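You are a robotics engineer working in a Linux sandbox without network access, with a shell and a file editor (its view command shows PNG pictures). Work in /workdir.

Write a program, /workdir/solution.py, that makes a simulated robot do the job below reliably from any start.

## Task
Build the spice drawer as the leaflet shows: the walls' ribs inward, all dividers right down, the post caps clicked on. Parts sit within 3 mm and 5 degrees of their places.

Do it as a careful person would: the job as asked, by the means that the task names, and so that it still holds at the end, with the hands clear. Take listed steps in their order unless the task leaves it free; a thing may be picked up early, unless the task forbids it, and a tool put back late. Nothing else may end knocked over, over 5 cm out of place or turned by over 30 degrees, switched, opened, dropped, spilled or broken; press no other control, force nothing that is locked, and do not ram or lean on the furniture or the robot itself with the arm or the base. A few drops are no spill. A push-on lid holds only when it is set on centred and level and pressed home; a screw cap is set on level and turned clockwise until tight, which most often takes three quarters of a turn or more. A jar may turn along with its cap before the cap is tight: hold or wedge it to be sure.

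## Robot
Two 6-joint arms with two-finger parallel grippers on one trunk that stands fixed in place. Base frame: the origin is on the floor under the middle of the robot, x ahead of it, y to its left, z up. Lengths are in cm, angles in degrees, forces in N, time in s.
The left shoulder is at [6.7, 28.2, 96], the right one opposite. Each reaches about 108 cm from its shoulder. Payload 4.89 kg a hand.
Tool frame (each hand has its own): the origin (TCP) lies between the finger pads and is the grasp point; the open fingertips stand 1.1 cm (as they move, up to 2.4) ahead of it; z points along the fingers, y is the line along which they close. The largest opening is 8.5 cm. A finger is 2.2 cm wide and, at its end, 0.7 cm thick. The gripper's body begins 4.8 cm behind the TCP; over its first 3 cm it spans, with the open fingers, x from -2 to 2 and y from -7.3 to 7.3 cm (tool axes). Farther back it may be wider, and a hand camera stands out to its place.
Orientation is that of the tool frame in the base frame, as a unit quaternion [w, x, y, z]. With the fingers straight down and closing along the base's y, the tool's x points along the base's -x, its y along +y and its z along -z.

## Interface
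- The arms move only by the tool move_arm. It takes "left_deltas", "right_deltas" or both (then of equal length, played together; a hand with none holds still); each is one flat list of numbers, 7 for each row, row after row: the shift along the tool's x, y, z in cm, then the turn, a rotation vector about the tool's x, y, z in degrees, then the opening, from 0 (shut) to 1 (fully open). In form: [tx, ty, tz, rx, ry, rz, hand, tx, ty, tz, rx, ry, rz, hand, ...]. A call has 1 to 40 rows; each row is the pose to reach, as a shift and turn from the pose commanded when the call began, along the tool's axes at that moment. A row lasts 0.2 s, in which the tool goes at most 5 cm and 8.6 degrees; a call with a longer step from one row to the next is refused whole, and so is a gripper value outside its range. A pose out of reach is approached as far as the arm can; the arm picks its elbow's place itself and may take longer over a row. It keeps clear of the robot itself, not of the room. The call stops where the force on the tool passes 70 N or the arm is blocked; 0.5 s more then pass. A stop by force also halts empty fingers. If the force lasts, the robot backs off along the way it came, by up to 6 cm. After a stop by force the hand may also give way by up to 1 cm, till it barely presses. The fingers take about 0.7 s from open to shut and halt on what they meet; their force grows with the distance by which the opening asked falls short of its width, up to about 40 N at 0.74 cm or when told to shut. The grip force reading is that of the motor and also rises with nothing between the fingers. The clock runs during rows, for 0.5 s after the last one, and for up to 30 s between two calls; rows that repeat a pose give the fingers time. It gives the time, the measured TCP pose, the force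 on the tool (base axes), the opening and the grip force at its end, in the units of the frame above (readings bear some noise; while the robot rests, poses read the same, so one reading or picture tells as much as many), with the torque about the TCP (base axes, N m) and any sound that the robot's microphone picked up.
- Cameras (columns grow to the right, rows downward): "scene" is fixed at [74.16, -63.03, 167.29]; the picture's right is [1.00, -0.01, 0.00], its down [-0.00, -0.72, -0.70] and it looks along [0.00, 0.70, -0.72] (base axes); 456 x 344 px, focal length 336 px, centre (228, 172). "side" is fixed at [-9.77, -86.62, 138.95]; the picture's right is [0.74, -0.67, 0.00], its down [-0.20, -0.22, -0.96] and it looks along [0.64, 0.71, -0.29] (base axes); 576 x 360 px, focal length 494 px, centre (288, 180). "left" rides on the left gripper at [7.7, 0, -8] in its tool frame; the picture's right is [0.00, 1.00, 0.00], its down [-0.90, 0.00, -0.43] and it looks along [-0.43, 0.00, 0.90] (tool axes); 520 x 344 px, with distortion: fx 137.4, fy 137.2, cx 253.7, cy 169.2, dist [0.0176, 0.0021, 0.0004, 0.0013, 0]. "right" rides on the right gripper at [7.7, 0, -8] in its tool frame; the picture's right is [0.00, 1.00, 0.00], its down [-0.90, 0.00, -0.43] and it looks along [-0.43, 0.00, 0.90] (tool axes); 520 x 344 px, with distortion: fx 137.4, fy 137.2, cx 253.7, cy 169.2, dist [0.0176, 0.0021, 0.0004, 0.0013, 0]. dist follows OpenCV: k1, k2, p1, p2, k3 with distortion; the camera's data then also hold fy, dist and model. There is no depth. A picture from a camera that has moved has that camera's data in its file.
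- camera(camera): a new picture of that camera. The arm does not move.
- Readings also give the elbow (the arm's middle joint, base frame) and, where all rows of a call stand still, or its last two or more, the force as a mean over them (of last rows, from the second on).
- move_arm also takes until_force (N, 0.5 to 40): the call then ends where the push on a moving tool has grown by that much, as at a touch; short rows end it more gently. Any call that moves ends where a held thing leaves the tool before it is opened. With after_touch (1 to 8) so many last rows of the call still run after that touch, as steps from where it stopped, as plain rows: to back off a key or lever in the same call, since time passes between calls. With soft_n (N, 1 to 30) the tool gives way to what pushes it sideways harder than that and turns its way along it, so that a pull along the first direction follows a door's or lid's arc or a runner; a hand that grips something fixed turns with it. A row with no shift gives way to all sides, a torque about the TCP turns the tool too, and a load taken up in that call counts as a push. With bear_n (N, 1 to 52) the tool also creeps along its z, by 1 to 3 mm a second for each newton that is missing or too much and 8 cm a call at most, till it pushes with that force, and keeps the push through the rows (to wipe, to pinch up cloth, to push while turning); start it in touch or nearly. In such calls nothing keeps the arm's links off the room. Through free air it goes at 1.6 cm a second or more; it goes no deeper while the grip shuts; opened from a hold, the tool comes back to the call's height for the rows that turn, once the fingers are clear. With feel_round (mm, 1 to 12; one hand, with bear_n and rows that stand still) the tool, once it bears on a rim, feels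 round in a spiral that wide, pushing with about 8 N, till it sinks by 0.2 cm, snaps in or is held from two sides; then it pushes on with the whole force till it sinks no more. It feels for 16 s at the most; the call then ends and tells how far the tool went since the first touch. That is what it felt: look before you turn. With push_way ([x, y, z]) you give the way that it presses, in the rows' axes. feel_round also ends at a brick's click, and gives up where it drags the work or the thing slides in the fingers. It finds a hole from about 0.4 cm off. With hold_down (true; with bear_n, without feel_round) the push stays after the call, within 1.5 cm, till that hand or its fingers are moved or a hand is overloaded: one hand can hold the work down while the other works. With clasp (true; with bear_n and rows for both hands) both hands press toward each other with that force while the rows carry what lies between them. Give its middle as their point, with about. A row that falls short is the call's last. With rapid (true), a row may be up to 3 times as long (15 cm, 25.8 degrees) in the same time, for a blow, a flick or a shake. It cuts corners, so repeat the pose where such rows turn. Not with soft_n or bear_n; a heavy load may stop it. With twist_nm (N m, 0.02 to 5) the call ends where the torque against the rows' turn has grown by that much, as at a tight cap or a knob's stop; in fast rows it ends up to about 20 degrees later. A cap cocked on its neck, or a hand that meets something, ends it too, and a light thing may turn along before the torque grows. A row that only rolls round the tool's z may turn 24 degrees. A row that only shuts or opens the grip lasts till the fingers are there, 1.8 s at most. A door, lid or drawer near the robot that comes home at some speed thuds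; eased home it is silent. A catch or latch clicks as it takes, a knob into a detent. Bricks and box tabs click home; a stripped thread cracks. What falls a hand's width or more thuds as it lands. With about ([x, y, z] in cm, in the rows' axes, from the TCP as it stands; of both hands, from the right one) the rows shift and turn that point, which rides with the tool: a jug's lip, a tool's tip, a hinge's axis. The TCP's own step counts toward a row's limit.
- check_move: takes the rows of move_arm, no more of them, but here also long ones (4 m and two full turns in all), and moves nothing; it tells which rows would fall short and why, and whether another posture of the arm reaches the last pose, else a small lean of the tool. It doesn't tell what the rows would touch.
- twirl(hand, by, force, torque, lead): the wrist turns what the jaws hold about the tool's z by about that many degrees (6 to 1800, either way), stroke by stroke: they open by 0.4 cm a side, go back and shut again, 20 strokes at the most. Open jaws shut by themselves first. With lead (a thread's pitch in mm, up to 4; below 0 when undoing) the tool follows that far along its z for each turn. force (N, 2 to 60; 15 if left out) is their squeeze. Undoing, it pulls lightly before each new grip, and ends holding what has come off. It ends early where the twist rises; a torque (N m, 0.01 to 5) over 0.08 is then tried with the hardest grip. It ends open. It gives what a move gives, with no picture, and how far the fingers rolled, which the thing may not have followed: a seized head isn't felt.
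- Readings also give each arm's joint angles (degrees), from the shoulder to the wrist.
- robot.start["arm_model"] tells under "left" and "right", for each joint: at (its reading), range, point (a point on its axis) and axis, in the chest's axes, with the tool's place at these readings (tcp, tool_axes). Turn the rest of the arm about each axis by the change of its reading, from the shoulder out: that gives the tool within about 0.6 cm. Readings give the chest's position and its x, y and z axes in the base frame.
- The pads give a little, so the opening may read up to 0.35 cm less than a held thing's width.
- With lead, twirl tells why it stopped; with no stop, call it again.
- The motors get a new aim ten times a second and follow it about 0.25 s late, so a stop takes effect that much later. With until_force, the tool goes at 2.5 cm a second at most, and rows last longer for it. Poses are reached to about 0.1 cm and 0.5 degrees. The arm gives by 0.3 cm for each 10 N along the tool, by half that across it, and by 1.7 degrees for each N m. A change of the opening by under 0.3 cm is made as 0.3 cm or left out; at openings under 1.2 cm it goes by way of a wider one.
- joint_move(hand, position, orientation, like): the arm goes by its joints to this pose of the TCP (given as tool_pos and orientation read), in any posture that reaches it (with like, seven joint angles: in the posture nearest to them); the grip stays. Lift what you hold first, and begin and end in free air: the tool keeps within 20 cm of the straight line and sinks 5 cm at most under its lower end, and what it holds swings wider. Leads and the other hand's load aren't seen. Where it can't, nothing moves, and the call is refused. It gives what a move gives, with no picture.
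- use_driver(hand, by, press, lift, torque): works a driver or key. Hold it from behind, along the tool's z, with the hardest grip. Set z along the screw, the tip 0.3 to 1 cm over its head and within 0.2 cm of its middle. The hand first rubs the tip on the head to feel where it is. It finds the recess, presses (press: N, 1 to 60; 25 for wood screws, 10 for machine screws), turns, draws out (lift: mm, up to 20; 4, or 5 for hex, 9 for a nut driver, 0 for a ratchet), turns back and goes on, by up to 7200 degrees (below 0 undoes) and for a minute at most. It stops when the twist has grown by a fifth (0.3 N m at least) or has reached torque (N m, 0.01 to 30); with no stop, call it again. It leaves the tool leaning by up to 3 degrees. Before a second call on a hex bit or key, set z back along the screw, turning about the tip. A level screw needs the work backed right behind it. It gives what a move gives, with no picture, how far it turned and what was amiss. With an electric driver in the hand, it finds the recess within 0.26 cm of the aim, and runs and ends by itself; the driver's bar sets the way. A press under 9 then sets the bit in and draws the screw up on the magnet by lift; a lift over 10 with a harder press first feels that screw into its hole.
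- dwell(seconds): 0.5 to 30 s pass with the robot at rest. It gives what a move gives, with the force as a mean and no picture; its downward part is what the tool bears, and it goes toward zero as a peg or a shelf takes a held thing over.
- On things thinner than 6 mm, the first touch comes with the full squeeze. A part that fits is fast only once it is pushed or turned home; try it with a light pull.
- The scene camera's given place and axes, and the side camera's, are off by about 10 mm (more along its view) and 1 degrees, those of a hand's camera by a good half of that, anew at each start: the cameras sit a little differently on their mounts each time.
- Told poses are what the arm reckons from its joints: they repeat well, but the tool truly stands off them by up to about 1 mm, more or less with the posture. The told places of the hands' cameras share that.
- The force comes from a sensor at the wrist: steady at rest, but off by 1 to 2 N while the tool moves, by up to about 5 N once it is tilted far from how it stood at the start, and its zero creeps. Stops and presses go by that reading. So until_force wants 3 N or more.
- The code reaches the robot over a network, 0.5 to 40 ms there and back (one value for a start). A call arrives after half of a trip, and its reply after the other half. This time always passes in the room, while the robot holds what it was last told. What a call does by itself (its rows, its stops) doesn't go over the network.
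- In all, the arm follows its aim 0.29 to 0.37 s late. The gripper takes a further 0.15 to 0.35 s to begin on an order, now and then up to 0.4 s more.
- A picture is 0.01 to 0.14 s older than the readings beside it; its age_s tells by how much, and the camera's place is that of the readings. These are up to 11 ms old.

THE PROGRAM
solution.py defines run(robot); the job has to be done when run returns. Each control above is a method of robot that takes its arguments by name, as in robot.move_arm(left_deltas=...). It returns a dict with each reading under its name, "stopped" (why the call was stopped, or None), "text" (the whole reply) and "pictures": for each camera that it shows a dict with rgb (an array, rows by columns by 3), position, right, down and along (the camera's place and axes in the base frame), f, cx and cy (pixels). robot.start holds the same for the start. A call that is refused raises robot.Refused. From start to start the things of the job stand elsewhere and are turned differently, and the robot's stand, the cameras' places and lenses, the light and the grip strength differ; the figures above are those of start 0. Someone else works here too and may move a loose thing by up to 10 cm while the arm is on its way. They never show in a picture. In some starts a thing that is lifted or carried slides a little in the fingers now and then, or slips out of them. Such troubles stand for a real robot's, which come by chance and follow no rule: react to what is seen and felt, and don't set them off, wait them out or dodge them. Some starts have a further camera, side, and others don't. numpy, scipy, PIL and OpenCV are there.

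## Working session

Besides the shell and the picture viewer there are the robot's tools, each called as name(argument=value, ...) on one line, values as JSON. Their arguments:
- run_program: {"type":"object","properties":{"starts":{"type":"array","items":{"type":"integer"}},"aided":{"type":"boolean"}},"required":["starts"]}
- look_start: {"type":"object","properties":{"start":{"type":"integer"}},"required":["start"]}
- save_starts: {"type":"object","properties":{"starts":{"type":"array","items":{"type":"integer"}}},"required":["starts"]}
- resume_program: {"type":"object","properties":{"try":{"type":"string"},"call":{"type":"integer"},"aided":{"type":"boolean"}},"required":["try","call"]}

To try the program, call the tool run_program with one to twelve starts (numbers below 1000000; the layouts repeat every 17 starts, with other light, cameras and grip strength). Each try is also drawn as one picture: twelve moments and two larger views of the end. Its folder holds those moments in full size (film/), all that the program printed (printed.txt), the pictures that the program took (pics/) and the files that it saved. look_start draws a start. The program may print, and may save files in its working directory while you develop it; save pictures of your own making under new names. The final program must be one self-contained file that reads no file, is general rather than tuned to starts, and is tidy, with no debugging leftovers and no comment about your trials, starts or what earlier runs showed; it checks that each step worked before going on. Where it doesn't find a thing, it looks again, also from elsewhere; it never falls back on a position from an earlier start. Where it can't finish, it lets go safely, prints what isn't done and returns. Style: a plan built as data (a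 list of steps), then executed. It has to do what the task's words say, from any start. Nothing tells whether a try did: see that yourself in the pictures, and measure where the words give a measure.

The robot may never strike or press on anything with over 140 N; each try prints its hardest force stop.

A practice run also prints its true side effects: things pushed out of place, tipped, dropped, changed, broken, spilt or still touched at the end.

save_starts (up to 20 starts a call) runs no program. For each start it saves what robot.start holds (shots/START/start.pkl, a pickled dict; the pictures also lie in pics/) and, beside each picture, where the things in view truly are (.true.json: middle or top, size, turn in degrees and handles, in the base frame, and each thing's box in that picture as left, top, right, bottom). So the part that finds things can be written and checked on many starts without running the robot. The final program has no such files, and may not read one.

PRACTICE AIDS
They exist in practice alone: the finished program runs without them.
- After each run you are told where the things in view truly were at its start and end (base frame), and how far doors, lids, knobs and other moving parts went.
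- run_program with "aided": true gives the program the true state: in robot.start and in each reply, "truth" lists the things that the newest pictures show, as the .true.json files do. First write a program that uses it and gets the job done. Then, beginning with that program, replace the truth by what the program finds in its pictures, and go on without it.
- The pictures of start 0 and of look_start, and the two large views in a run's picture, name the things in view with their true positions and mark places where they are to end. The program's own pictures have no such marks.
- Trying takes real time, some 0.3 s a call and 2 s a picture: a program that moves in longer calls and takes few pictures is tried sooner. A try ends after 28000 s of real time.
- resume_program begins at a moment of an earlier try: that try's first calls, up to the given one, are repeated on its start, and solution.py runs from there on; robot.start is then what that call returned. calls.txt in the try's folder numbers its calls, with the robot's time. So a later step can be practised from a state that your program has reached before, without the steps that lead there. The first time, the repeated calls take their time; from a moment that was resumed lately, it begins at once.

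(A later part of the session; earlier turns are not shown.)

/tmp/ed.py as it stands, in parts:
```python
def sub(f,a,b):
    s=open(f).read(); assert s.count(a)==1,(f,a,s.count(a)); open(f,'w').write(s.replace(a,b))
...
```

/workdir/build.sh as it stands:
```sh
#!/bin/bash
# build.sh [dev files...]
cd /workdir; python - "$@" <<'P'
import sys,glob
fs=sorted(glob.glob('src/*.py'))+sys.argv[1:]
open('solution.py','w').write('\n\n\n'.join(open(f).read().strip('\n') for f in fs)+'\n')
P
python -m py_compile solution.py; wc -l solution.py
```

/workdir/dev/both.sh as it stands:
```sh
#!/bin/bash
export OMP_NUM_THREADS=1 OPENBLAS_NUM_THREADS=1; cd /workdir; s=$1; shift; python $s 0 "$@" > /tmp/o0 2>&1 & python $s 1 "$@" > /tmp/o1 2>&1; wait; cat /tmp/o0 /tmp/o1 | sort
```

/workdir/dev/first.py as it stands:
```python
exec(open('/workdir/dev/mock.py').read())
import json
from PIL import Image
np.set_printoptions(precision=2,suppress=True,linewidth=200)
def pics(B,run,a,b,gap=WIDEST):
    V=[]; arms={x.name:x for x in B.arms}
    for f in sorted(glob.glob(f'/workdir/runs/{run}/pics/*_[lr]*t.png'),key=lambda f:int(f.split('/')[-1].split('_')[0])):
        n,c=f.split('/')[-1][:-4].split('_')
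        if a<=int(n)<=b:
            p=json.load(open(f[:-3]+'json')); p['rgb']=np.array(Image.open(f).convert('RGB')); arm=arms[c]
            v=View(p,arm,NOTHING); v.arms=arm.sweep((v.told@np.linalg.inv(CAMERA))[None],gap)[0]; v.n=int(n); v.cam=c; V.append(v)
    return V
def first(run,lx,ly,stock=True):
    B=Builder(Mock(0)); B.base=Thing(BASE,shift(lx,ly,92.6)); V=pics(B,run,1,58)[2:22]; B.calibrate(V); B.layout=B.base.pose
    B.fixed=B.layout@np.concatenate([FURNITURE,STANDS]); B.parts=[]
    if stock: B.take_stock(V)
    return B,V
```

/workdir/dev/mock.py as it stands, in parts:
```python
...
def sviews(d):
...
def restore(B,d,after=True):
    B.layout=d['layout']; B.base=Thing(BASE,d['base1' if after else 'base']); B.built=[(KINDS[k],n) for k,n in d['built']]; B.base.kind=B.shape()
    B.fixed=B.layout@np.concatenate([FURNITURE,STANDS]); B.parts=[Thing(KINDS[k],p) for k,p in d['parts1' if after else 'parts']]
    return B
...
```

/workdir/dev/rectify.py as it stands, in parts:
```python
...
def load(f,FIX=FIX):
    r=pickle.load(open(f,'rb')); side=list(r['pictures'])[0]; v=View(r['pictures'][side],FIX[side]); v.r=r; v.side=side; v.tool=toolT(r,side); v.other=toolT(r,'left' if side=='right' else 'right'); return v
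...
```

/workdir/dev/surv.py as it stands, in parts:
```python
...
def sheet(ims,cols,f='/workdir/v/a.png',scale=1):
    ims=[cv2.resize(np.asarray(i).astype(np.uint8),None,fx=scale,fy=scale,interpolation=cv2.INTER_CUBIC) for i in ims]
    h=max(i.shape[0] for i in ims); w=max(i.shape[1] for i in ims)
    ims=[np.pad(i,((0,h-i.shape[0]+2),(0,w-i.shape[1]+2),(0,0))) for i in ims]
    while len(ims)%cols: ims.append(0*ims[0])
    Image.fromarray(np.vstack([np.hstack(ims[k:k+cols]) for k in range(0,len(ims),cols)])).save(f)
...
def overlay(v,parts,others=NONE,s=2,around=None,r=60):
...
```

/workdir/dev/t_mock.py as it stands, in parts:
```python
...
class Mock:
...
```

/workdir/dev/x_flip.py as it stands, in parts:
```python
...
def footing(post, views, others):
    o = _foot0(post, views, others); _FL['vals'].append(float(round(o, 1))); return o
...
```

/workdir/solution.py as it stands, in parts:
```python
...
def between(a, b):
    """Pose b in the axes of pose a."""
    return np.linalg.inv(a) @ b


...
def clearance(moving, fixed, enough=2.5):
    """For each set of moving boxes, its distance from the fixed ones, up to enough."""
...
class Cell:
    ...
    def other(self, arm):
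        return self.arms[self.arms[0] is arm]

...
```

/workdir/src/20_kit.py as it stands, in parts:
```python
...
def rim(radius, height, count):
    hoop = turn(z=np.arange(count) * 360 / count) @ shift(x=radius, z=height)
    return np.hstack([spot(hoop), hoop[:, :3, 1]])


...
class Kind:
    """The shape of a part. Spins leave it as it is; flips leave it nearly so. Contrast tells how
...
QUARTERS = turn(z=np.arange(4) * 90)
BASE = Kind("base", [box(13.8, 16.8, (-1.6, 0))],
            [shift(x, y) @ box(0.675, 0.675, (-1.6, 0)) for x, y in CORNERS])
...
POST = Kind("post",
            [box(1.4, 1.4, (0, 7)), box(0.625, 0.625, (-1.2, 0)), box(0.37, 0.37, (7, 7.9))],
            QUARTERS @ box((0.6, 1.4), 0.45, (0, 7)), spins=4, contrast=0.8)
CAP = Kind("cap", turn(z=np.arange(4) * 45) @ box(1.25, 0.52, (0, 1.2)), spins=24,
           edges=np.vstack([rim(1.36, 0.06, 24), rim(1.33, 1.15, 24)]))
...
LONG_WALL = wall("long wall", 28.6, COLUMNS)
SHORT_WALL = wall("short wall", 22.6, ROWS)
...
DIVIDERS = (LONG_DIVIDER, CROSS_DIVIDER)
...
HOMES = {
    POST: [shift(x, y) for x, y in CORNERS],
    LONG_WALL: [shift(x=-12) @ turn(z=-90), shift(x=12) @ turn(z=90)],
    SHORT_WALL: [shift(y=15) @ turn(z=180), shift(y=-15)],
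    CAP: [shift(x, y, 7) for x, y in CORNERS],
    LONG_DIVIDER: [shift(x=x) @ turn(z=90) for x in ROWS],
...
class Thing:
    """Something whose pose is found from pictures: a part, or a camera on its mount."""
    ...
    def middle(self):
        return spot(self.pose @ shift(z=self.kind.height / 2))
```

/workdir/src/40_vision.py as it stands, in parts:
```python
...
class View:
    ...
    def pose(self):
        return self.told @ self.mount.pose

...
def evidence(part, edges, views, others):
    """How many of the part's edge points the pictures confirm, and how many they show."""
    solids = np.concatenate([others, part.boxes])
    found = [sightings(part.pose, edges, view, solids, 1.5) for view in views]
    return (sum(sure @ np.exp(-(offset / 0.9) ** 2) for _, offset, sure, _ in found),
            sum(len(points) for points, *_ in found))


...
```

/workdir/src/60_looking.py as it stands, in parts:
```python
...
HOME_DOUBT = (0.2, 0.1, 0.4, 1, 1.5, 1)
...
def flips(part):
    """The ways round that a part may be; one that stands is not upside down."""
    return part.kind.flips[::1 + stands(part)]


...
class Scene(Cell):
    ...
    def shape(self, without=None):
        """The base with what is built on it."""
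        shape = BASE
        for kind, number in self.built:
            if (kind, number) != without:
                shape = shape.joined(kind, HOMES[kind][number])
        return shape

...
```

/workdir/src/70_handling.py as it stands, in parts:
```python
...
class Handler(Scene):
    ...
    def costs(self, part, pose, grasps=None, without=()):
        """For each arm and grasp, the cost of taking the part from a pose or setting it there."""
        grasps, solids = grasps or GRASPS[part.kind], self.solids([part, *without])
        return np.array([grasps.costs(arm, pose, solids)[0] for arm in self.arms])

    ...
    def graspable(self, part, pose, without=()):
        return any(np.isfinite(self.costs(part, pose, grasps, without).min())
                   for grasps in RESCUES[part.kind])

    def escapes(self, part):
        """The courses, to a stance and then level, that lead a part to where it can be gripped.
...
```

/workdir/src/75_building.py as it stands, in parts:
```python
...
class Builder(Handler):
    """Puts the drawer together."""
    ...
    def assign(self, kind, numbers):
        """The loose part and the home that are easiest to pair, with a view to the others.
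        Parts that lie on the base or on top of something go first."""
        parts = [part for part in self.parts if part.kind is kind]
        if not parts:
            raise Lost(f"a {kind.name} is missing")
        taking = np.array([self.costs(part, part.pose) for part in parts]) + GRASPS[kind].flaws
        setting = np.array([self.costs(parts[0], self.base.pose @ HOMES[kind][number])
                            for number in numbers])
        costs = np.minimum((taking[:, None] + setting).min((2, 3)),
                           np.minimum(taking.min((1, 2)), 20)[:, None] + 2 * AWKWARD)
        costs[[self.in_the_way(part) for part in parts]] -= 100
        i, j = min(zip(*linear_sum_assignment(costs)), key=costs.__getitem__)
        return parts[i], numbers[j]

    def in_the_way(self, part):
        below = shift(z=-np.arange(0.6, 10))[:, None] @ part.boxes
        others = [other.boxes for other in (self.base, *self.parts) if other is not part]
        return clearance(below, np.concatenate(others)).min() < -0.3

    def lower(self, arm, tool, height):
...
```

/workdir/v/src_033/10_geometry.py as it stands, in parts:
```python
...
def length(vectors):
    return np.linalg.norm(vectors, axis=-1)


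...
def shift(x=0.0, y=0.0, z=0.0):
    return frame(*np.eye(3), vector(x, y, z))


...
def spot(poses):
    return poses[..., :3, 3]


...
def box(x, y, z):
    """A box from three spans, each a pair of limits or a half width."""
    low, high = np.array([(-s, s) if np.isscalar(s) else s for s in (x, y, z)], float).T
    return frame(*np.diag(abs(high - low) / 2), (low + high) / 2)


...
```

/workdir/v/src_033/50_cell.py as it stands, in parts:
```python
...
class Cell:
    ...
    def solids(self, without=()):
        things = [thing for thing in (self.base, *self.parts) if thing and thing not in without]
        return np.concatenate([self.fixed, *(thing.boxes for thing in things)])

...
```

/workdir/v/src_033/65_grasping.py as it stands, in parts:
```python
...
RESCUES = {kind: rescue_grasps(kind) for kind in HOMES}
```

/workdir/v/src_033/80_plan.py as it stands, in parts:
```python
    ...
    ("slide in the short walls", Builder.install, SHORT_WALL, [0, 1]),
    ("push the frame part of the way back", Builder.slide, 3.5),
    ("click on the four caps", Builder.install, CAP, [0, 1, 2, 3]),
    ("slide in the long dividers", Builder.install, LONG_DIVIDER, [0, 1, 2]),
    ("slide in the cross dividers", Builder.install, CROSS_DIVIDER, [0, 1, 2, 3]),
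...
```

```bash
cd /workdir; export OMP_NUM_THREADS=1 OPENBLAS_NUM_THREADS=1; awk '/ c20[1-9]\]| c2[1-9][0-9]\]| c3[0-6][0-9]\]/' runs/047_start188/log.txt | cut -c1-330 | head -90; cat > /tmp/t_150.py <<'E'
exec(open('/workdir/dev/first.py').read())
ims=[]
for f in sorted(glob.glob('/workdir/runs/047_start150/m01[5-7]*.pkl')):
    m=pickle.load(open(f,'rb')); W=sviews(m); others=np.concatenate([m['others'],m['base1']@BASE.solids]); p=Thing(POST,m['pose1'])
    print(f,p.middle,[round(footing(p,[v],others),1) for v in W])
    if m['doubt']==HOME_DOUBT:
      for fl in POST.flips:
        q=Thing(POST,p.pose@fl)
        for v in W: ims.append(cv2.resize(overlay(v,[q],others,s=6,around=spot(p.pose@shift(z=7)),r=int(137*3.5/length(spot(v.pose)-spot(p.pose@shift(z=7))))),(450,450)))
sheet(ims,3)
E
python /tmp/t_150.py
```

```text
[ 427.9 c201]   footing inspect [0.5, 3.8, 8.2]
[ 427.9 c201]   inspected [ -8.3 -24.   -0.1 -76.2  62.2  90.6] up [-0.99  0.12  0.08]
[ 427.9 c201]  FLIPPED
[ 427.9 c201]  scheme post@[ 71.7  -24.42  93.15] [ 12. -15.   0.]
[ 427.9 c201]   -> right set 0 x0.3 z3.0 t-90 rest [-2.5 -0.   1.4]
[ 427.9 c201]  take right post@[ 71.7  -24.42  93.15] G 159 [v,v]
[ 437.4 c203]   locate [ 0.07 -0.06  0.02  0.01 -0.29 -0.45] q 0.42 [20.3 96. ]
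[ 443.3 c206]   gap 2.88 39.0 F [-0.5, 0.7, 0.4]
[ 445.2 c207]  leave right [-2.5 -0.   1.4]
[ 445.2 c207]   hover right [-2.5 -0.   1.4]
[ 464.1 c214]    measure 3 part [-0.17 -0.09  0.05 -0.65  0.48  2.81] base [-0.   -0.02  0.05] q 0.37 0.80 rel [-2.53 -0.07  3.74]
[ 468.3 c216]   feel 4 left 0.37 F [0.0, 0.3, -0.4] T [-0.04, -0.01, 0.0] miss [ 0.   -0.01  0.37]
[ 468.3 c216]   let_go right
[ 473.0 c218]  scheme post@[79.78 -6.99 94.02] [ 12. -15.   0.]
[ 473.0 c218]   -> right set 0 x0.1 z4.6 t-30 rest None
[ 473.0 c218]  inspect right post@[79.78 -6.99 94.02]
[ 486.7 c223]   locate [ 0.   -0.    0.   -0.01 -0.02 -0.13] q 0.43 [ 45.89 122.  ]
[ 496.9 c231]   footing inspect [4.5, 4.8, 5.5, 4.1, 5.9]
[ 496.9 c231]   inspected [-9.4  0.   1.4 -1.5 90.  -0.6] up [-1.   -0.02 -0.  ]
[ 496.9 c231]  FLIPPED
[ 496.9 c231]  scheme post@[79.83 -6.9  94.03] [ 12. -15.   0.]
[ 496.9 c231]   -> right set 0 x0.1 z4.6 t-30 rest None
[ 496.9 c231]  take right post@[79.83 -6.9  94.03] G 129 [v,v]
[ 502.8 c233]   locate [-0.01  0.    0.02 -0.3   0.23 -1.36] q 0.37 [ 33.07 117.  ]
[ 508.6 c236]   gap 2.8 38.9 F [0.4, -4.1, -4.1]
[ 510.4 c237]  insert right [ 12. -15.   0.]
[ 510.4 c237]   hover right [ 12. -15.   0.]
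[ 514.8 c238]    SOUND ['heard: thud']
[ 514.8 c238]    STOP stopped in row 19 (right hand): the held thing left the tool; the commanded pose is now the measured one [[88.9, -1.78, 112.15]]
[ 514.8 c238]    !! Lost a post slipped out of the right hand
[ 514.8 c238] recover
[ 514.8 c238]  free_hands
[ 583.7 c282]  review <20>
[ 583.7 c282]  take_stock <20>
[ 583.7 c282]   stock [] [('post', [20.7, 17.0, -0.3, 34.8, -83.4, 34.2]), ('post', [-14.3, -34.8, -0.1, 70.6, -69.1, 68.5]), ('post', [0.6, -3.5, 1.4, 35.4, 85.1, -35.3]), ('post', [-12.5, 38.4, -0.5, -0.0, 0.3, 16.0]), ('cap', [-3.5, 45.2, -1.6, 0.0, 0.0, 0.0]), ('cap', [-5.0, -5.0, 0.0, 0.0, -0.0, -75.0]), ('cap', [-4.9, 5.2,
[ 583.7 c282] install post [0,1,2,3]
[ 583.7 c282]  scheme post@[ 82.89 -10.5   94.03] [-12. -15.   0.]
[ 583.7 c282]   -> right set 0 x0.3 z2.0 t-90 rest None
[ 583.7 c282]  inspect right post@[ 82.89 -10.5   94.03]
[ 618.7 c286]   locate [-0.   -0.   -0.   -0.02  0.03 -0.01] q 0.45 [ 49.15 121.  ]
[ 618.7 c286]   footing inspect [7.9]
[ 618.7 c286]   inspected [  0.6  -3.5   1.4  35.2  84.4 -35.2] up [-1.    0.    0.01]
[ 618.7 c286]  scheme post@[ 82.84 -10.5   94.04] [-12. -15.   0.]
[ 618.7 c286]   -> right set 0 x0.3 z2.0 t-90 rest None
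[ 618.7 c286]  take right post@[ 82.84 -10.5   94.04] G 176 [v,v]
[ 626.2 c289]   locate [-0.01 -0.01 -0.   -0.19  0.44 -0.3 ] q 0.42 [ 26.7 103. ]
[ 632.0 c292]   gap 2.8 39.1 F [-0.4, 0.3, 0.3]
[ 633.9 c293]  insert right [-12. -15.   0.]
[ 633.9 c293]   hover right [-12. -15.   0.]
[ 653.3 c299]    measure 3 part [ 0.03 -0.02 -0.04 -0.87  0.39 -0.74] base [ 0.03 -0.05  0.02] q 0.60 0.76 rel [-11.98 -14.98   2.43]
[ 658.0 c301]   lower 2.0 pitch [-0.26] -> None
[ 660.6 c303]  press 8 sank 0.01
[ 660.6 c303]  let_go right
[ 667.6 c308]  !! Trouble the right arm was held up
[ 667.6 c308] recover
[ 667.6 c308]  free_hands
[ 747.4 c353]  review <19>
[ 747.4 c353]  take_stock <19>
[ 747.4 c353]   stock [] [('post', [20.6, 17.1, -0.2, 35.2, -83.9, 34.4]), ('post', [-14.3, -34.9, -0.2, 69.2, -69.0, 69.6]), ('post', [-12.0, -15.0, -0.1, -0.7, -0.1, 1.0]), ('post', [-12.5, 38.4, -0.6, 0.3, 0.3, 15.0]), ('cap', [-3.5, 45.2, -1.6, 0.0, 0.0, 0.0]), ('cap', [-5.0, -5.0, 0.0, 0.0, -0.0, -75.0]), ('cap', [-4.9, 5.2
[ 747.4 c353]  tamp post@[ 70.28 -22.    92.51] [-12. -15.   0.]
[ 759.3 c354]   gap 0.0 30.9 F [0.0, -0.4, -1.2]
[ 767.5 c356]   feel 4 left 0.47 F [-0.2, 0.0, 0.7] T [0.0, -0.06, 0.02] miss [-0.02  0.06  0.46]
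[ 770.7 c358]   press 20 sank 0.02
[ 772.6 c359] install post [0,1,2,3]
[ 772.6 c359]  scheme post@[69.79 31.4  92.03] [-12.  15.   0.]
[ 772.6 c359]   -> left set 0 x0.0 z3.9 t-0 rest None
[ 772.6 c359]  inspect left post@[69.79 31.4  92.03]
[ 779.6 c363]   locate [ 0.03  0.03  0.17 -0.4  -0.13  0.3 ] q 0.60 [ 70.9 129. ]
[ 779.6 c363]   inspected [-12.5  38.4  -0.4  -0.1   0.1  15.3] up [-0. -0.  1.]
[ 779.6 c363]  scheme post@[69.81 31.43 92.2 ] [-12.  15.   0.]
[ 779.6 c363]   -> left set 0 x0.0 z3.9 t-0 rest None
[ 779.6 c363]  take left post@[69.81 31.43 92.2 ] G 25 [v,v]
[ 787.4 c366]   locate [-0.   -0.   -0.    0.04 -0.02 -0.16] q 0.62 [ 59.31 109.  ]
[ 793.2 c369]   gap 2.8 38.6 F [-0.6, -0.5, 1.1]
/workdir/runs/047_start150/m0164.pkl [ 65.52 -12.18  98.71] [np.float64(-0.5), np.float64(-9.4), np.float64(-8.4)]
/workdir/runs/047_start150/m0175.pkl [ 65.5  -11.99  96.12] [np.float64(0.0), np.float64(3.3), np.float64(3.5)]
```

View /workdir/v/a.png

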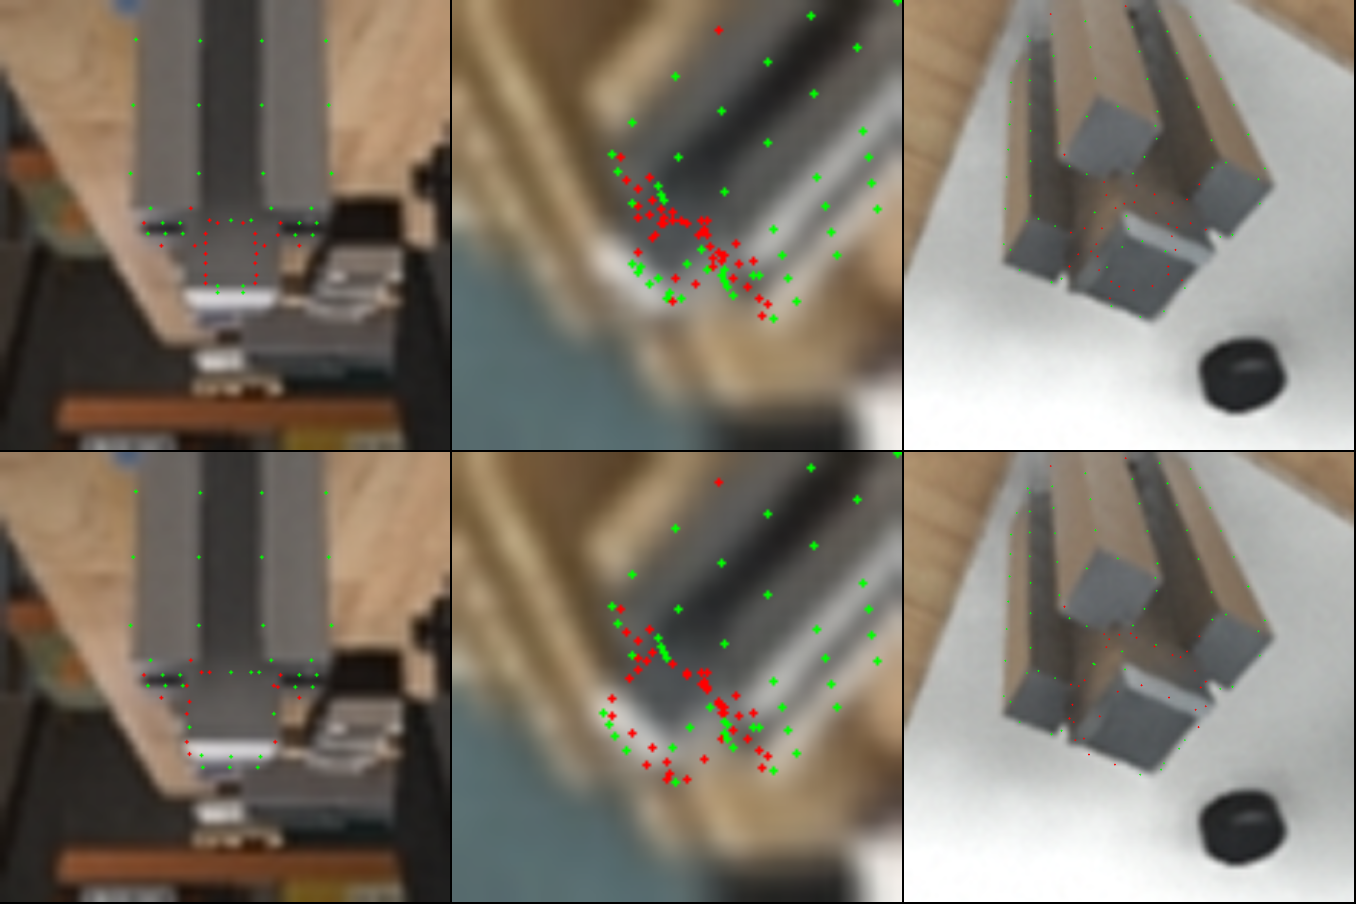

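```bash
cd /workdir; export OMP_NUM_THREADS=1 OPENBLAS_NUM_THREADS=1; cat > /tmp/t_ch.py <<'E'
exec(open('/workdir/dev/first.py').read())
if sys.argv[1]=='0':
    for f in sorted(glob.glob('/workdir/runs/047_start188/s0*.pkl'))[1:6]:
        d=pickle.load(open(f,'rb')); B=restore(Builder(Mock(0)),d)
        for p in B.parts:
            if p.kind is POST and p.middle[0]>95:
                print('z',f[-9:],p.middle,p.pose[:3,2],d['built'],[B.costs(p,p.pose,G).min(1) for G in RESCUES[POST]],len(list(B.escapes(p))))
else:
    data=[]
    for f in sorted(glob.glob('/workdir/runs/0[34][71]_*/m0[0-3]*.pkl')):
        m=pickle.load(open(f,'rb'))
        if m['kind']=='post' and m['doubt']!=HOME_DOUBT: data.append((m['pose1'],sviews(m),np.concatenate([m['others'],m['base1']@BASE.solids])))
    def ring(w,z): 
        t=np.linspace(-.8,.8,5)*w
        return np.array([[*(Q[:3,:3]@(w,a,z)),*Q[:3,1]] for Q in QUARTERS for a in t])
    def share(E,solid):
        K=Kind('post',[POST.solids[0],*solid],edges=E); e=np.sum([evidence(Thing(K,p),E,W,o) for p,W,o in data],0); return e[0]/(e[1]+1)*100
    for w in (.4,.45,.5,.55,.6,.65):
        print('foot',w,np.array([share(ring(w,-z),[box(.625,.625,(-min(z,.9),0))] if w<.58 else [box(w,w,(-z,0))]) for z in (.8,.9,.95,1,1.05,1.1,1.2,1.3)]).round(0))
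    for r in (.25,.3,.35,.4,.45):
        print('head',r,np.array([share(rim(r,z,12),[box(r*.7,r*.7,(7,z))]) for z in (7.6,7.7,7.8,7.9,8,8.1)]).round(0))
E
dev/both.sh /tmp/t_ch.py; awk '/ c5[2-9][0-9]\]| c6[0-2][0-9]\]/' runs/047_start188/log.txt | cut -c1-200 | head -50
```

```text
foot 0.4 [18. 20. 27. 27. 26. 26. 27. 26.]
foot 0.45 [18. 22. 25. 26. 27. 28. 28. 28.]
foot 0.5 [20. 25. 24. 27. 28. 29. 32. 29.]
foot 0.55 [19. 24. 26. 29. 30. 32. 34. 28.]
foot 0.6 [18. 24. 28. 31. 33. 36. 38. 29.]
foot 0.65 [18. 27. 31. 35. 37. 39. 35. 24.]
head 0.25 [15. 16. 21. 25. 32. 22.]
head 0.3 [14. 16. 23. 27. 30. 20.]
head 0.35 [14. 16. 24. 30. 24. 19.]
head 0.4 [15. 16. 23. 30. 20. 17.]
head 0.45 [13. 15. 21. 24. 18. 15.]
z s0282.pkl [100.49   7.58  92.38] [-0.72 -0.7   0.02] [] [array([ inf, 2.58]), array([inf, inf])] 11
z s0353.pkl [100.39   7.59  92.42] [-0.71 -0.7   0.01] [] [array([ inf, 2.44]), array([inf, inf])] 11
z s0465.pkl [100.43   7.56  92.43] [-0.72 -0.7   0.04] [('post', 3), ('post', 2)] [array([inf, inf]), array([inf, inf])] 11
z s0571.pkl [100.46   7.53  92.39] [-0.72 -0.69  0.03] [('post', 3), ('post', 2), ('post', 0)] [array([inf, inf]), array([inf, inf])] 11
[1111.1 c521]  measure 3 part [ 0.01  0.   -0.17  0.19  0.02 -0.96] base [ 0.03  0.02 -0.08] q 0.63 0.56 rel [11.94 15.   -0.15]
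[1111.1 c521]  footing confirm [14.5]
[1111.1 c521]  astray [ 0.09 -0.14]
[1111.1 c521]  scheme post@[102.94   9.99  92.29] [ 12. -15.   0.]
[1111.1 c521]   -> no grasp
[1111.1 c521]  inspect left post@[102.94   9.99  92.29]
[1121.7 c525]   locate [ 0.08 -0.    0.    0.   -0.01  0.  ] q 0.50 [ 41.08 100.  ]
[1121.7 c525]   footing inspect [10.7]
[1121.7 c525]   inspected [ 20.7  17.1  -0.2  34.7 -83.5  36.1] up [ 1.   -0.    0.03]
[1121.7 c525]  scheme post@[102.93  10.07  92.41] [ 12. -15.   0.]
[1121.7 c525]   -> no grasp
[1121.7 c525]  drag post@[102.93  10.07  92.41]
[1121.7 c525]  !! Lost no hand can take a post from where it lies
[1121.7 c525] recover
[1121.7 c525]  free_hands
[1200.8 c571]  review <20>
[1200.8 c571]   built post 3 [ 0.54  0.08 -0.07]
[1200.8 c571]   built post 2 [ 0.61  0.07 -0.16]
[1200.8 c571]   built post 0 [ 0.58  0.08 -0.16]
[1200.8 c571]  take_stock <20>
[1200.8 c571]   stock [] [('post', [20.7, 17.0, -0.3, 33.4, -83.5, 34.5]), ('cap', [-3.5, 45.2, -1.6, 0.0, 0.0, -0.0]), ('cap', [-5.0, -5.0, 0.0, 0.0, -0.0, -75.0]), ('cap', [-4.9, 5.2, 0.0, 0.0, 0.0,
[1200.8 c571] install post [0,1,2,3]
[1200.8 c571]  scheme post@[103.     9.95  92.28] [ 12. -15.   0.]
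[1200.8 c571]   -> no grasp
[1200.8 c571]  inspect left post@[103.     9.95  92.28]
[1238.1 c575]   locate [ 0.12 -0.01  0.01 -0.04  0.08 -0.  ] q 0.40 [37.75 97.  ]
[1238.1 c575]   footing inspect [10.5]
[1238.1 c575]   inspected [ 20.7  17.1  -0.2  33.6 -82.9  36. ] up [ 1.   -0.01  0.04]
[1238.1 c575]  scheme post@[103.02  10.08  92.41] [ 12. -15.   0.]
[1238.1 c575]   -> no grasp
[1238.1 c575]  drag post@[103.02  10.08  92.41]
[1238.1 c575]  !! Lost no hand can take a post from where it lies
[1238.1 c575] recover
[1238.1 c575]  free_hands
[1311.5 c617]  review <19>
[1311.5 c617]   built post 3 [ 0.48  0.14 -0.18]
[1311.5 c617]   built post 2 [ 0.57  0.06 -0.18]
[1311.5 c617]   built post 0 [ 0.58  0.07 -0.18]
[1311.5 c617]  take_stock <19>
[1311.5 c617]   stock [] [('post', [18.7, 19.5, 0.9, 31.6, -68.3, 23.1]), ('cap', [-3.5, 45.2, -1.6, 0.1, 0.0, -0.0]), ('cap', [-5.0, -5.0, 0.0, 0.0, -0.0, -75.0]), ('cap', [-4.9, 5.2, 0.0, 0.0, 0.0, 
[1311.5 c617] install post [0,1,2,3]
[1311.5 c617]  scheme post@[100.99  12.53  93.47] [ 12. -15.   0.]
[1311.5 c617]   -> no grasp
[1311.5 c617]  inspect left post@[100.99  12.53  93.47]
[1352.4 c621]   locate [-0.   -0.01 -0.   -0.21  0.06 -0.06] q 0.26 [ 19.62 121.  ]
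[1352.4 c621]   !! Lost a post is not where it was
[1352.4 c621] recover
[1352.4 c621]  free_hands
```

```bash
cd /workdir; export OMP_NUM_THREADS=1 OPENBLAS_NUM_THREADS=1; cat > /tmp/t_beh.py <<'E'
exec(open('/workdir/dev/first.py').read())
f=['/workdir/runs/047_start188/s0046.pkl','/workdir/runs/047_start150/s0046.pkl'][int(sys.argv[1])]
f=sorted(glob.glob(f[:-9]+'s00*.pkl'))[0]
d=pickle.load(open(f,'rb')); B=restore(Builder(Mock(0)),d); L=B.layout
B.parts=[p for p in B.parts if p.kind in DIVIDERS]
B.built=[(k,n) for k in (POST,LONG_WALL,SHORT_WALL) for n in range(len(HOMES[k]))]; B.base.kind=B.shape()
for dist in (3.5,10):
  s=min(dist,L[0,3]-71.5); B.base.pose=L@shift(x=-s)
  for name,stance in (('flat',shift(z=-1.6)),('over',shift(z=-1.6)@CAP.flips[1])):
    out=f'{L[0,3]:.0f} {s:04.1f} {name}'
    for x in (12,14,16,18,20.5):
        out+=f'  x{x}:'
        for y in (-20,-15,-10,0,10,15,20):
            p=Thing(CAP,L@shift(x,y)@stance); B.parts.append(p)
            out+='G' if B.graspable(p,p.pose) else '.'; B.parts.remove(p)
    print(out,flush=True)
E
dev/both.sh /tmp/t_beh.py; grep -h "slipped" runs/0[34]*/printed.txt | sort | uniq -c; ls -d runs/0{38,39,41,44}_* | wc -l
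```

```text
77 03.5 flat  x12:.......  x14:.GGGGG.  x16:.G..GG.  x18:.GGGGG.  x20.5:GGGGGG.
77 03.5 over  x12:.......  x14:.GGGGG.  x16:.G..GG.  x18:.GGGGG.  x20.5:GGGGGG.
77 05.9 flat  x12:.GGGGG.  x14:.GGGGG.  x16:.GGGGG.  x18:.GGGGG.  x20.5:GGGGGG.
77 05.9 over  x12:.GGGGG.  x14:.GGGGG.  x16:.GGGGG.  x18:.GGGGG.  x20.5:GGGGGG.
82 03.5 flat  x12:.......  x14:..G....  x16:.......  x18:.G.....  x20.5:GGG....
82 03.5 over  x12:.......  x14:..G....  x16:.......  x18:.G.....  x20.5:GGG....
82 10.0 flat  x12:.GGGGG.  x14:.GGGGG.  x16:.GGGGG.  x18:.GGGGG.  x20.5:GGGGGG.
82 10.0 over  x12:.GGGGG.  x14:.GGGGG.  x16:.GGGGG.  x18:.GGGGG.  x20.5:GGGGGG.
      1 Looking round to go on, as a cap slipped out of the left hand.
      1 Looking round to go on, as a cap slipped out of the right hand.
      1 Looking round to go on, as a cross divider slipped out of the left hand.
      3 Looking round to go on, as a post slipped out of the left hand.
      1 Looking round to go on, as a post slipped out of the right hand.
46
```

```bash
cd /workdir; export OMP_NUM_THREADS=1 OPENBLAS_NUM_THREADS=1; python - <<'E'
exec(open('/tmp/ed.py').read())
sub('src/75_building.py','''        Parts that lie on the base or on top of something go first."""''','''        Urgent parts go first."""''')
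sub('src/75_building.py','''costs[[self.in_the_way(part) for part in parts]]''','''costs[[self.urgent(part) for part in parts]]''')
sub('src/75_building.py','''    def in_the_way(self, part):
        below = shift(z=-np.arange(0.6, 10))[:, None] @ part.boxes
        others = [other.boxes for other in (self.base, *self.parts) if other is not part]
        return clearance(below, np.concatenate(others)).min() < -0.3
''','''    def urgent(self, part):
        """Whether a part lies on the base or on another part, or behind the base, where the
        building would shut it off."""
        below = shift(z=-np.arange(0.6, 10))[:, None] @ part.boxes
        others = [other.boxes for other in (self.base, *self.parts) if other is not part]
        x, y, _ = spot(between(self.base.pose, part.pose))
        return clearance(below, np.concatenate(others)).min() < -0.3 or (x > 13.8 and abs(y) < 21)
''')
sub('src/80_plan.py','''    ("push the frame part of the way back", Builder.slide, 3.5),
    ("click on the four caps", Builder.install, CAP, [0, 1, 2, 3]),
''','''    ("click on the far caps", Builder.install, CAP, [0, 1]),
    ("push the frame part of the way back", Builder.slide, 3.5),
    ("click on the near caps", Builder.install, CAP, [2, 3]),
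''')
E
grep -n "in_the_way" -r src dev | head; ./build.sh; awk 'length>100' solution.py; sed -n '/^for arg in/,$p' dev/t_mock.py; ls v/stock*.pkl | tr '\n' ' '
```

```text
2130 solution.py
for arg in sys.argv[1:]:
    n,seed=map(int,(arg+':0').split(':')[:2]); B=MB(Mock(n)); B.n=n; B.random=np.random.default_rng(seed); B.notes=[]; B.counts={}; B.rt=0; t=time.time()
    try:
        for w,a,*d in PLAN: getattr(B,a.__name__)(*d)
    except Trouble as e:
        B.notes.append(f'FAIL {w}: {e} {[f.name for f in traceback.extract_tb(e.__traceback__)][1:]}')
        tb=e.__traceback__
        while tb.tb_next: tb=tb.tb_next
        L=tb.tb_frame.f_locals
        if 'goal' in L and 'arm' in L: B.notes.append(f"from {spot(L['arm'].aim)} to {spot(L['goal'])} room {B.room(L['arm'],np.array([L['arm'].aim,L['goal']]))} alone {B.room(L['arm'],np.array([L['arm'].aim,L['goal']]),True)} other {spot(B.other(L['arm']).aim)}")
    print(arg,'robot',round(B.robot.t),'cpu',round(time.time()-t),'route',round(B.rt),B.counts,B.notes,flush=True)
v/stock1.pkl v/stock11.pkl v/stock12.pkl v/stock13.pkl v/stock14.pkl v/stock15.pkl v/stock16.pkl v/stock2.pkl v/stock3.pkl v/stock4.pkl v/stock7.pkl v/stock8.pkl v/stock9.pkl 
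```

```bash
cd /workdir; export OMP_NUM_THREADS=1 OPENBLAS_NUM_THREADS=1; sed -n '/^class MB/,/^for arg in/p' dev/t_mock.py | cut -c1-200
```

```text
class MB(Builder):
    def get_bearings(s):
        S=scene(s.n); s.base,s.layout,s.fixed,s.parts=S.base,S.layout,S.fixed,S.parts
        for p in s.parts: p.pose=shift(z=max(91-lowest(p.boxes),0))@p.pose
        for a in s.arms: s.park(a); s.shoot(a)
    def locate(s,*a): pass
    def measure(s,part,doubt,views,*a):
        if len(views)<2: s.notes.append(f'1view:{part.kind.name}')
        return 1
    def find_frame(s,*a): pass
    def check(s): pass
    def clasp(s,arm,tool,width): s.robot.width=width; super().clasp(arm,tool,width)
    def route(s,arm,goal,count):
        t=time.time(); r=super().route(arm,goal,count); s.rt+=time.time()-t
        if r is not None: s.counts[count]=s.counts.get(count,0)+1
        elif count>0: s.counts[-count]=s.counts.get(-count,0)+1
        return r
for arg in sys.argv[1:]:
```

```bash
cd /workdir; export OMP_NUM_THREADS=1 OPENBLAS_NUM_THREADS=1; sed -i 's/^    def locate(s,\*a): pass/    def locate(s,*a): pass\n    def orient(s,*a): pass/' dev/t_mock.py; (timeout 550 python dev/t_mock.py 1 3 7 9 12 14 16 > /tmp/o0 2>&1 & timeout 550 python dev/t_mock.py 2 4 8 11 13 15 > /tmp/o1 2>&1; wait); cat /tmp/o0 /tmp/o1 | cut -c1-260
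```

```text
1 robot 1277 cpu 81 route 12 {0: 135, 30: 63, -30: 1, 100: 1} []
3 robot 1129 cpu 88 route 17 {0: 121, 30: 61, -30: 3, 100: 1} []
7 robot 1109 cpu 74 route 10 {0: 118, 30: 60, -30: 1} []
9 robot 1206 cpu 103 route 17 {0: 118, 30: 74, -30: 1, -100: 1, 250: 1} []
12 robot 1116 cpu 79 route 14 {0: 120, 30: 56, -30: 1, 100: 1} []
14 robot 1131 cpu 84 route 14 {0: 113, 30: 63, -30: 2, 100: 2} []
2 robot 1103 cpu 78 route 16 {0: 129, 30: 48, -30: 2, -100: 1, 250: 1} []
4 robot 1083 cpu 73 route 12 {0: 119, 30: 57, -30: 2} []
8 robot 1197 cpu 93 route 13 {0: 139, 30: 56, -30: 1} []
11 robot 1102 cpu 72 route 11 {0: 127, 30: 54, -30: 1} []
13 robot 289 cpu 35 route 2 {0: 31, 30: 21} ["FAIL set in the four posts: a post is not where it was ['install', 'catch_up', 'fetch', 'unwedge', 'drag']"]
15 robot 1126 cpu 88 route 14 {0: 123, 30: 58, -30: 2} []
```

```bash
cd /workdir; ./build.sh; awk 'length>100' solution.py; cp solution.py v/final_034.py; rm -rf v/src_034; cp -r src v/src_034; diff v/final_033.py solution.py
```

```text
2130 solution.py
266a267
> FELLOWS = dict([WALLS, WALLS[::-1], DIVIDERS, DIVIDERS[::-1]])
737a739,748
> def footing(post, views, others):
>     """How much the views speak for a post's being the right way up, and not upside down. The
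>     edges of its round peg show less well than those of its square one."""
>     heights = POST.edges[:, 2]
>     pegs = [(POST.edges[heights < -0.01], 0.2), (POST.edges[heights > POST.height + 0.01], 0.11)]
>     upright, flipped = (sum(np.dot(evidence(Thing(POST, pose), edges, views, others), (1, -share))
>                             for edges, share in pegs) for pose in post.pose @ POST.flips)
>     return upright - flipped
> 
> 
1254a1266,1275
>     def sized(self, part, views):
>         """The part, or else its longer or shorter fellow, if that fits better in its place."""
>         kind, others = FELLOWS.get(part.kind), self.solids()
>         if kind not in self.missing():
>             return part
>         rival = Thing(kind, part.pose)
>         settle(rival, loose_doubt(rival), views, others, 2, chain(shift(x=[-3, 3]), flips(rival)))
>         gain = np.subtract(*(evidence(fit, fit.kind.edges, views, others) for fit in (rival, part)))
>         return rival if gain @ (1, -0.25) > 0 and self.possible(kind, rival.pose[None])[0] else part
> 
1276c1297
<                 self.parts.append(part)
---
>                 self.parts.append(self.sized(part, near))
1583a1605,1613
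>     def orient(self, arm, post, views, avoid=()):
>         """Looks on till it is clear which way up a post is, and corrects its pose if need be."""
>         others = self.solids([post])
>         for _ in range(4):
>             if abs(footing(post, views, others)) < 6:
>                 views = self.look(arm, [post], 1, views, avoid)
>         if footing(post, views, others) < 0:
>             post.pose = post.pose @ POST.flips[1]
> 
1586c1616
<         views = self.look(arm, [part], count, avoid=avoid)
---
>         views, others = self.look(arm, [part], count, avoid=avoid), self.solids([part])
1588c1618
<             settle(part, loose_doubt(part), views, self.solids([part]), 2, part.kind.flips)
---
>             settle(part, loose_doubt(part), views, others, 2, part.kind.flips)
1590c1620,1622
<         if part.kind is CAP and upturned(part, views, self.solids([part])):
---
>         if part.kind is POST and not stands(part):
>             self.orient(arm, part, views, avoid)
>         if part.kind is CAP and upturned(part, views, others):
1813c1845
<         Parts that lie on the base or on top of something go first."""
---
>         Urgent parts go first."""
1822c1854
<         costs[[self.in_the_way(part) for part in parts]] -= 100
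---
>         costs[[self.urgent(part) for part in parts]] -= 100
1826c1858,1860
<     def in_the_way(self, part):
---
>     def urgent(self, part):
>         """Whether a part lies on the base or on another part, or behind the base, where the
>         building would shut it off."""
1829c1863,1864
<         return clearance(below, np.concatenate(others)).min() < -0.3
---
>         x, y, _ = spot(between(self.base.pose, part.pose))
>         return clearance(below, np.concatenate(others)).min() < -0.3 or (x > 13.8 and abs(y) < 21)
1897a1933,1934
>         if part.kind is POST:
>             self.orient(other, part, views)
2071a2109
>     ("click on the far caps", Builder.install, CAP, [0, 1]),
2073c2111
<     ("click on the four caps", Builder.install, CAP, [0, 1, 2, 3]),
---
>     ("click on the near caps", Builder.install, CAP, [2, 3]),
```

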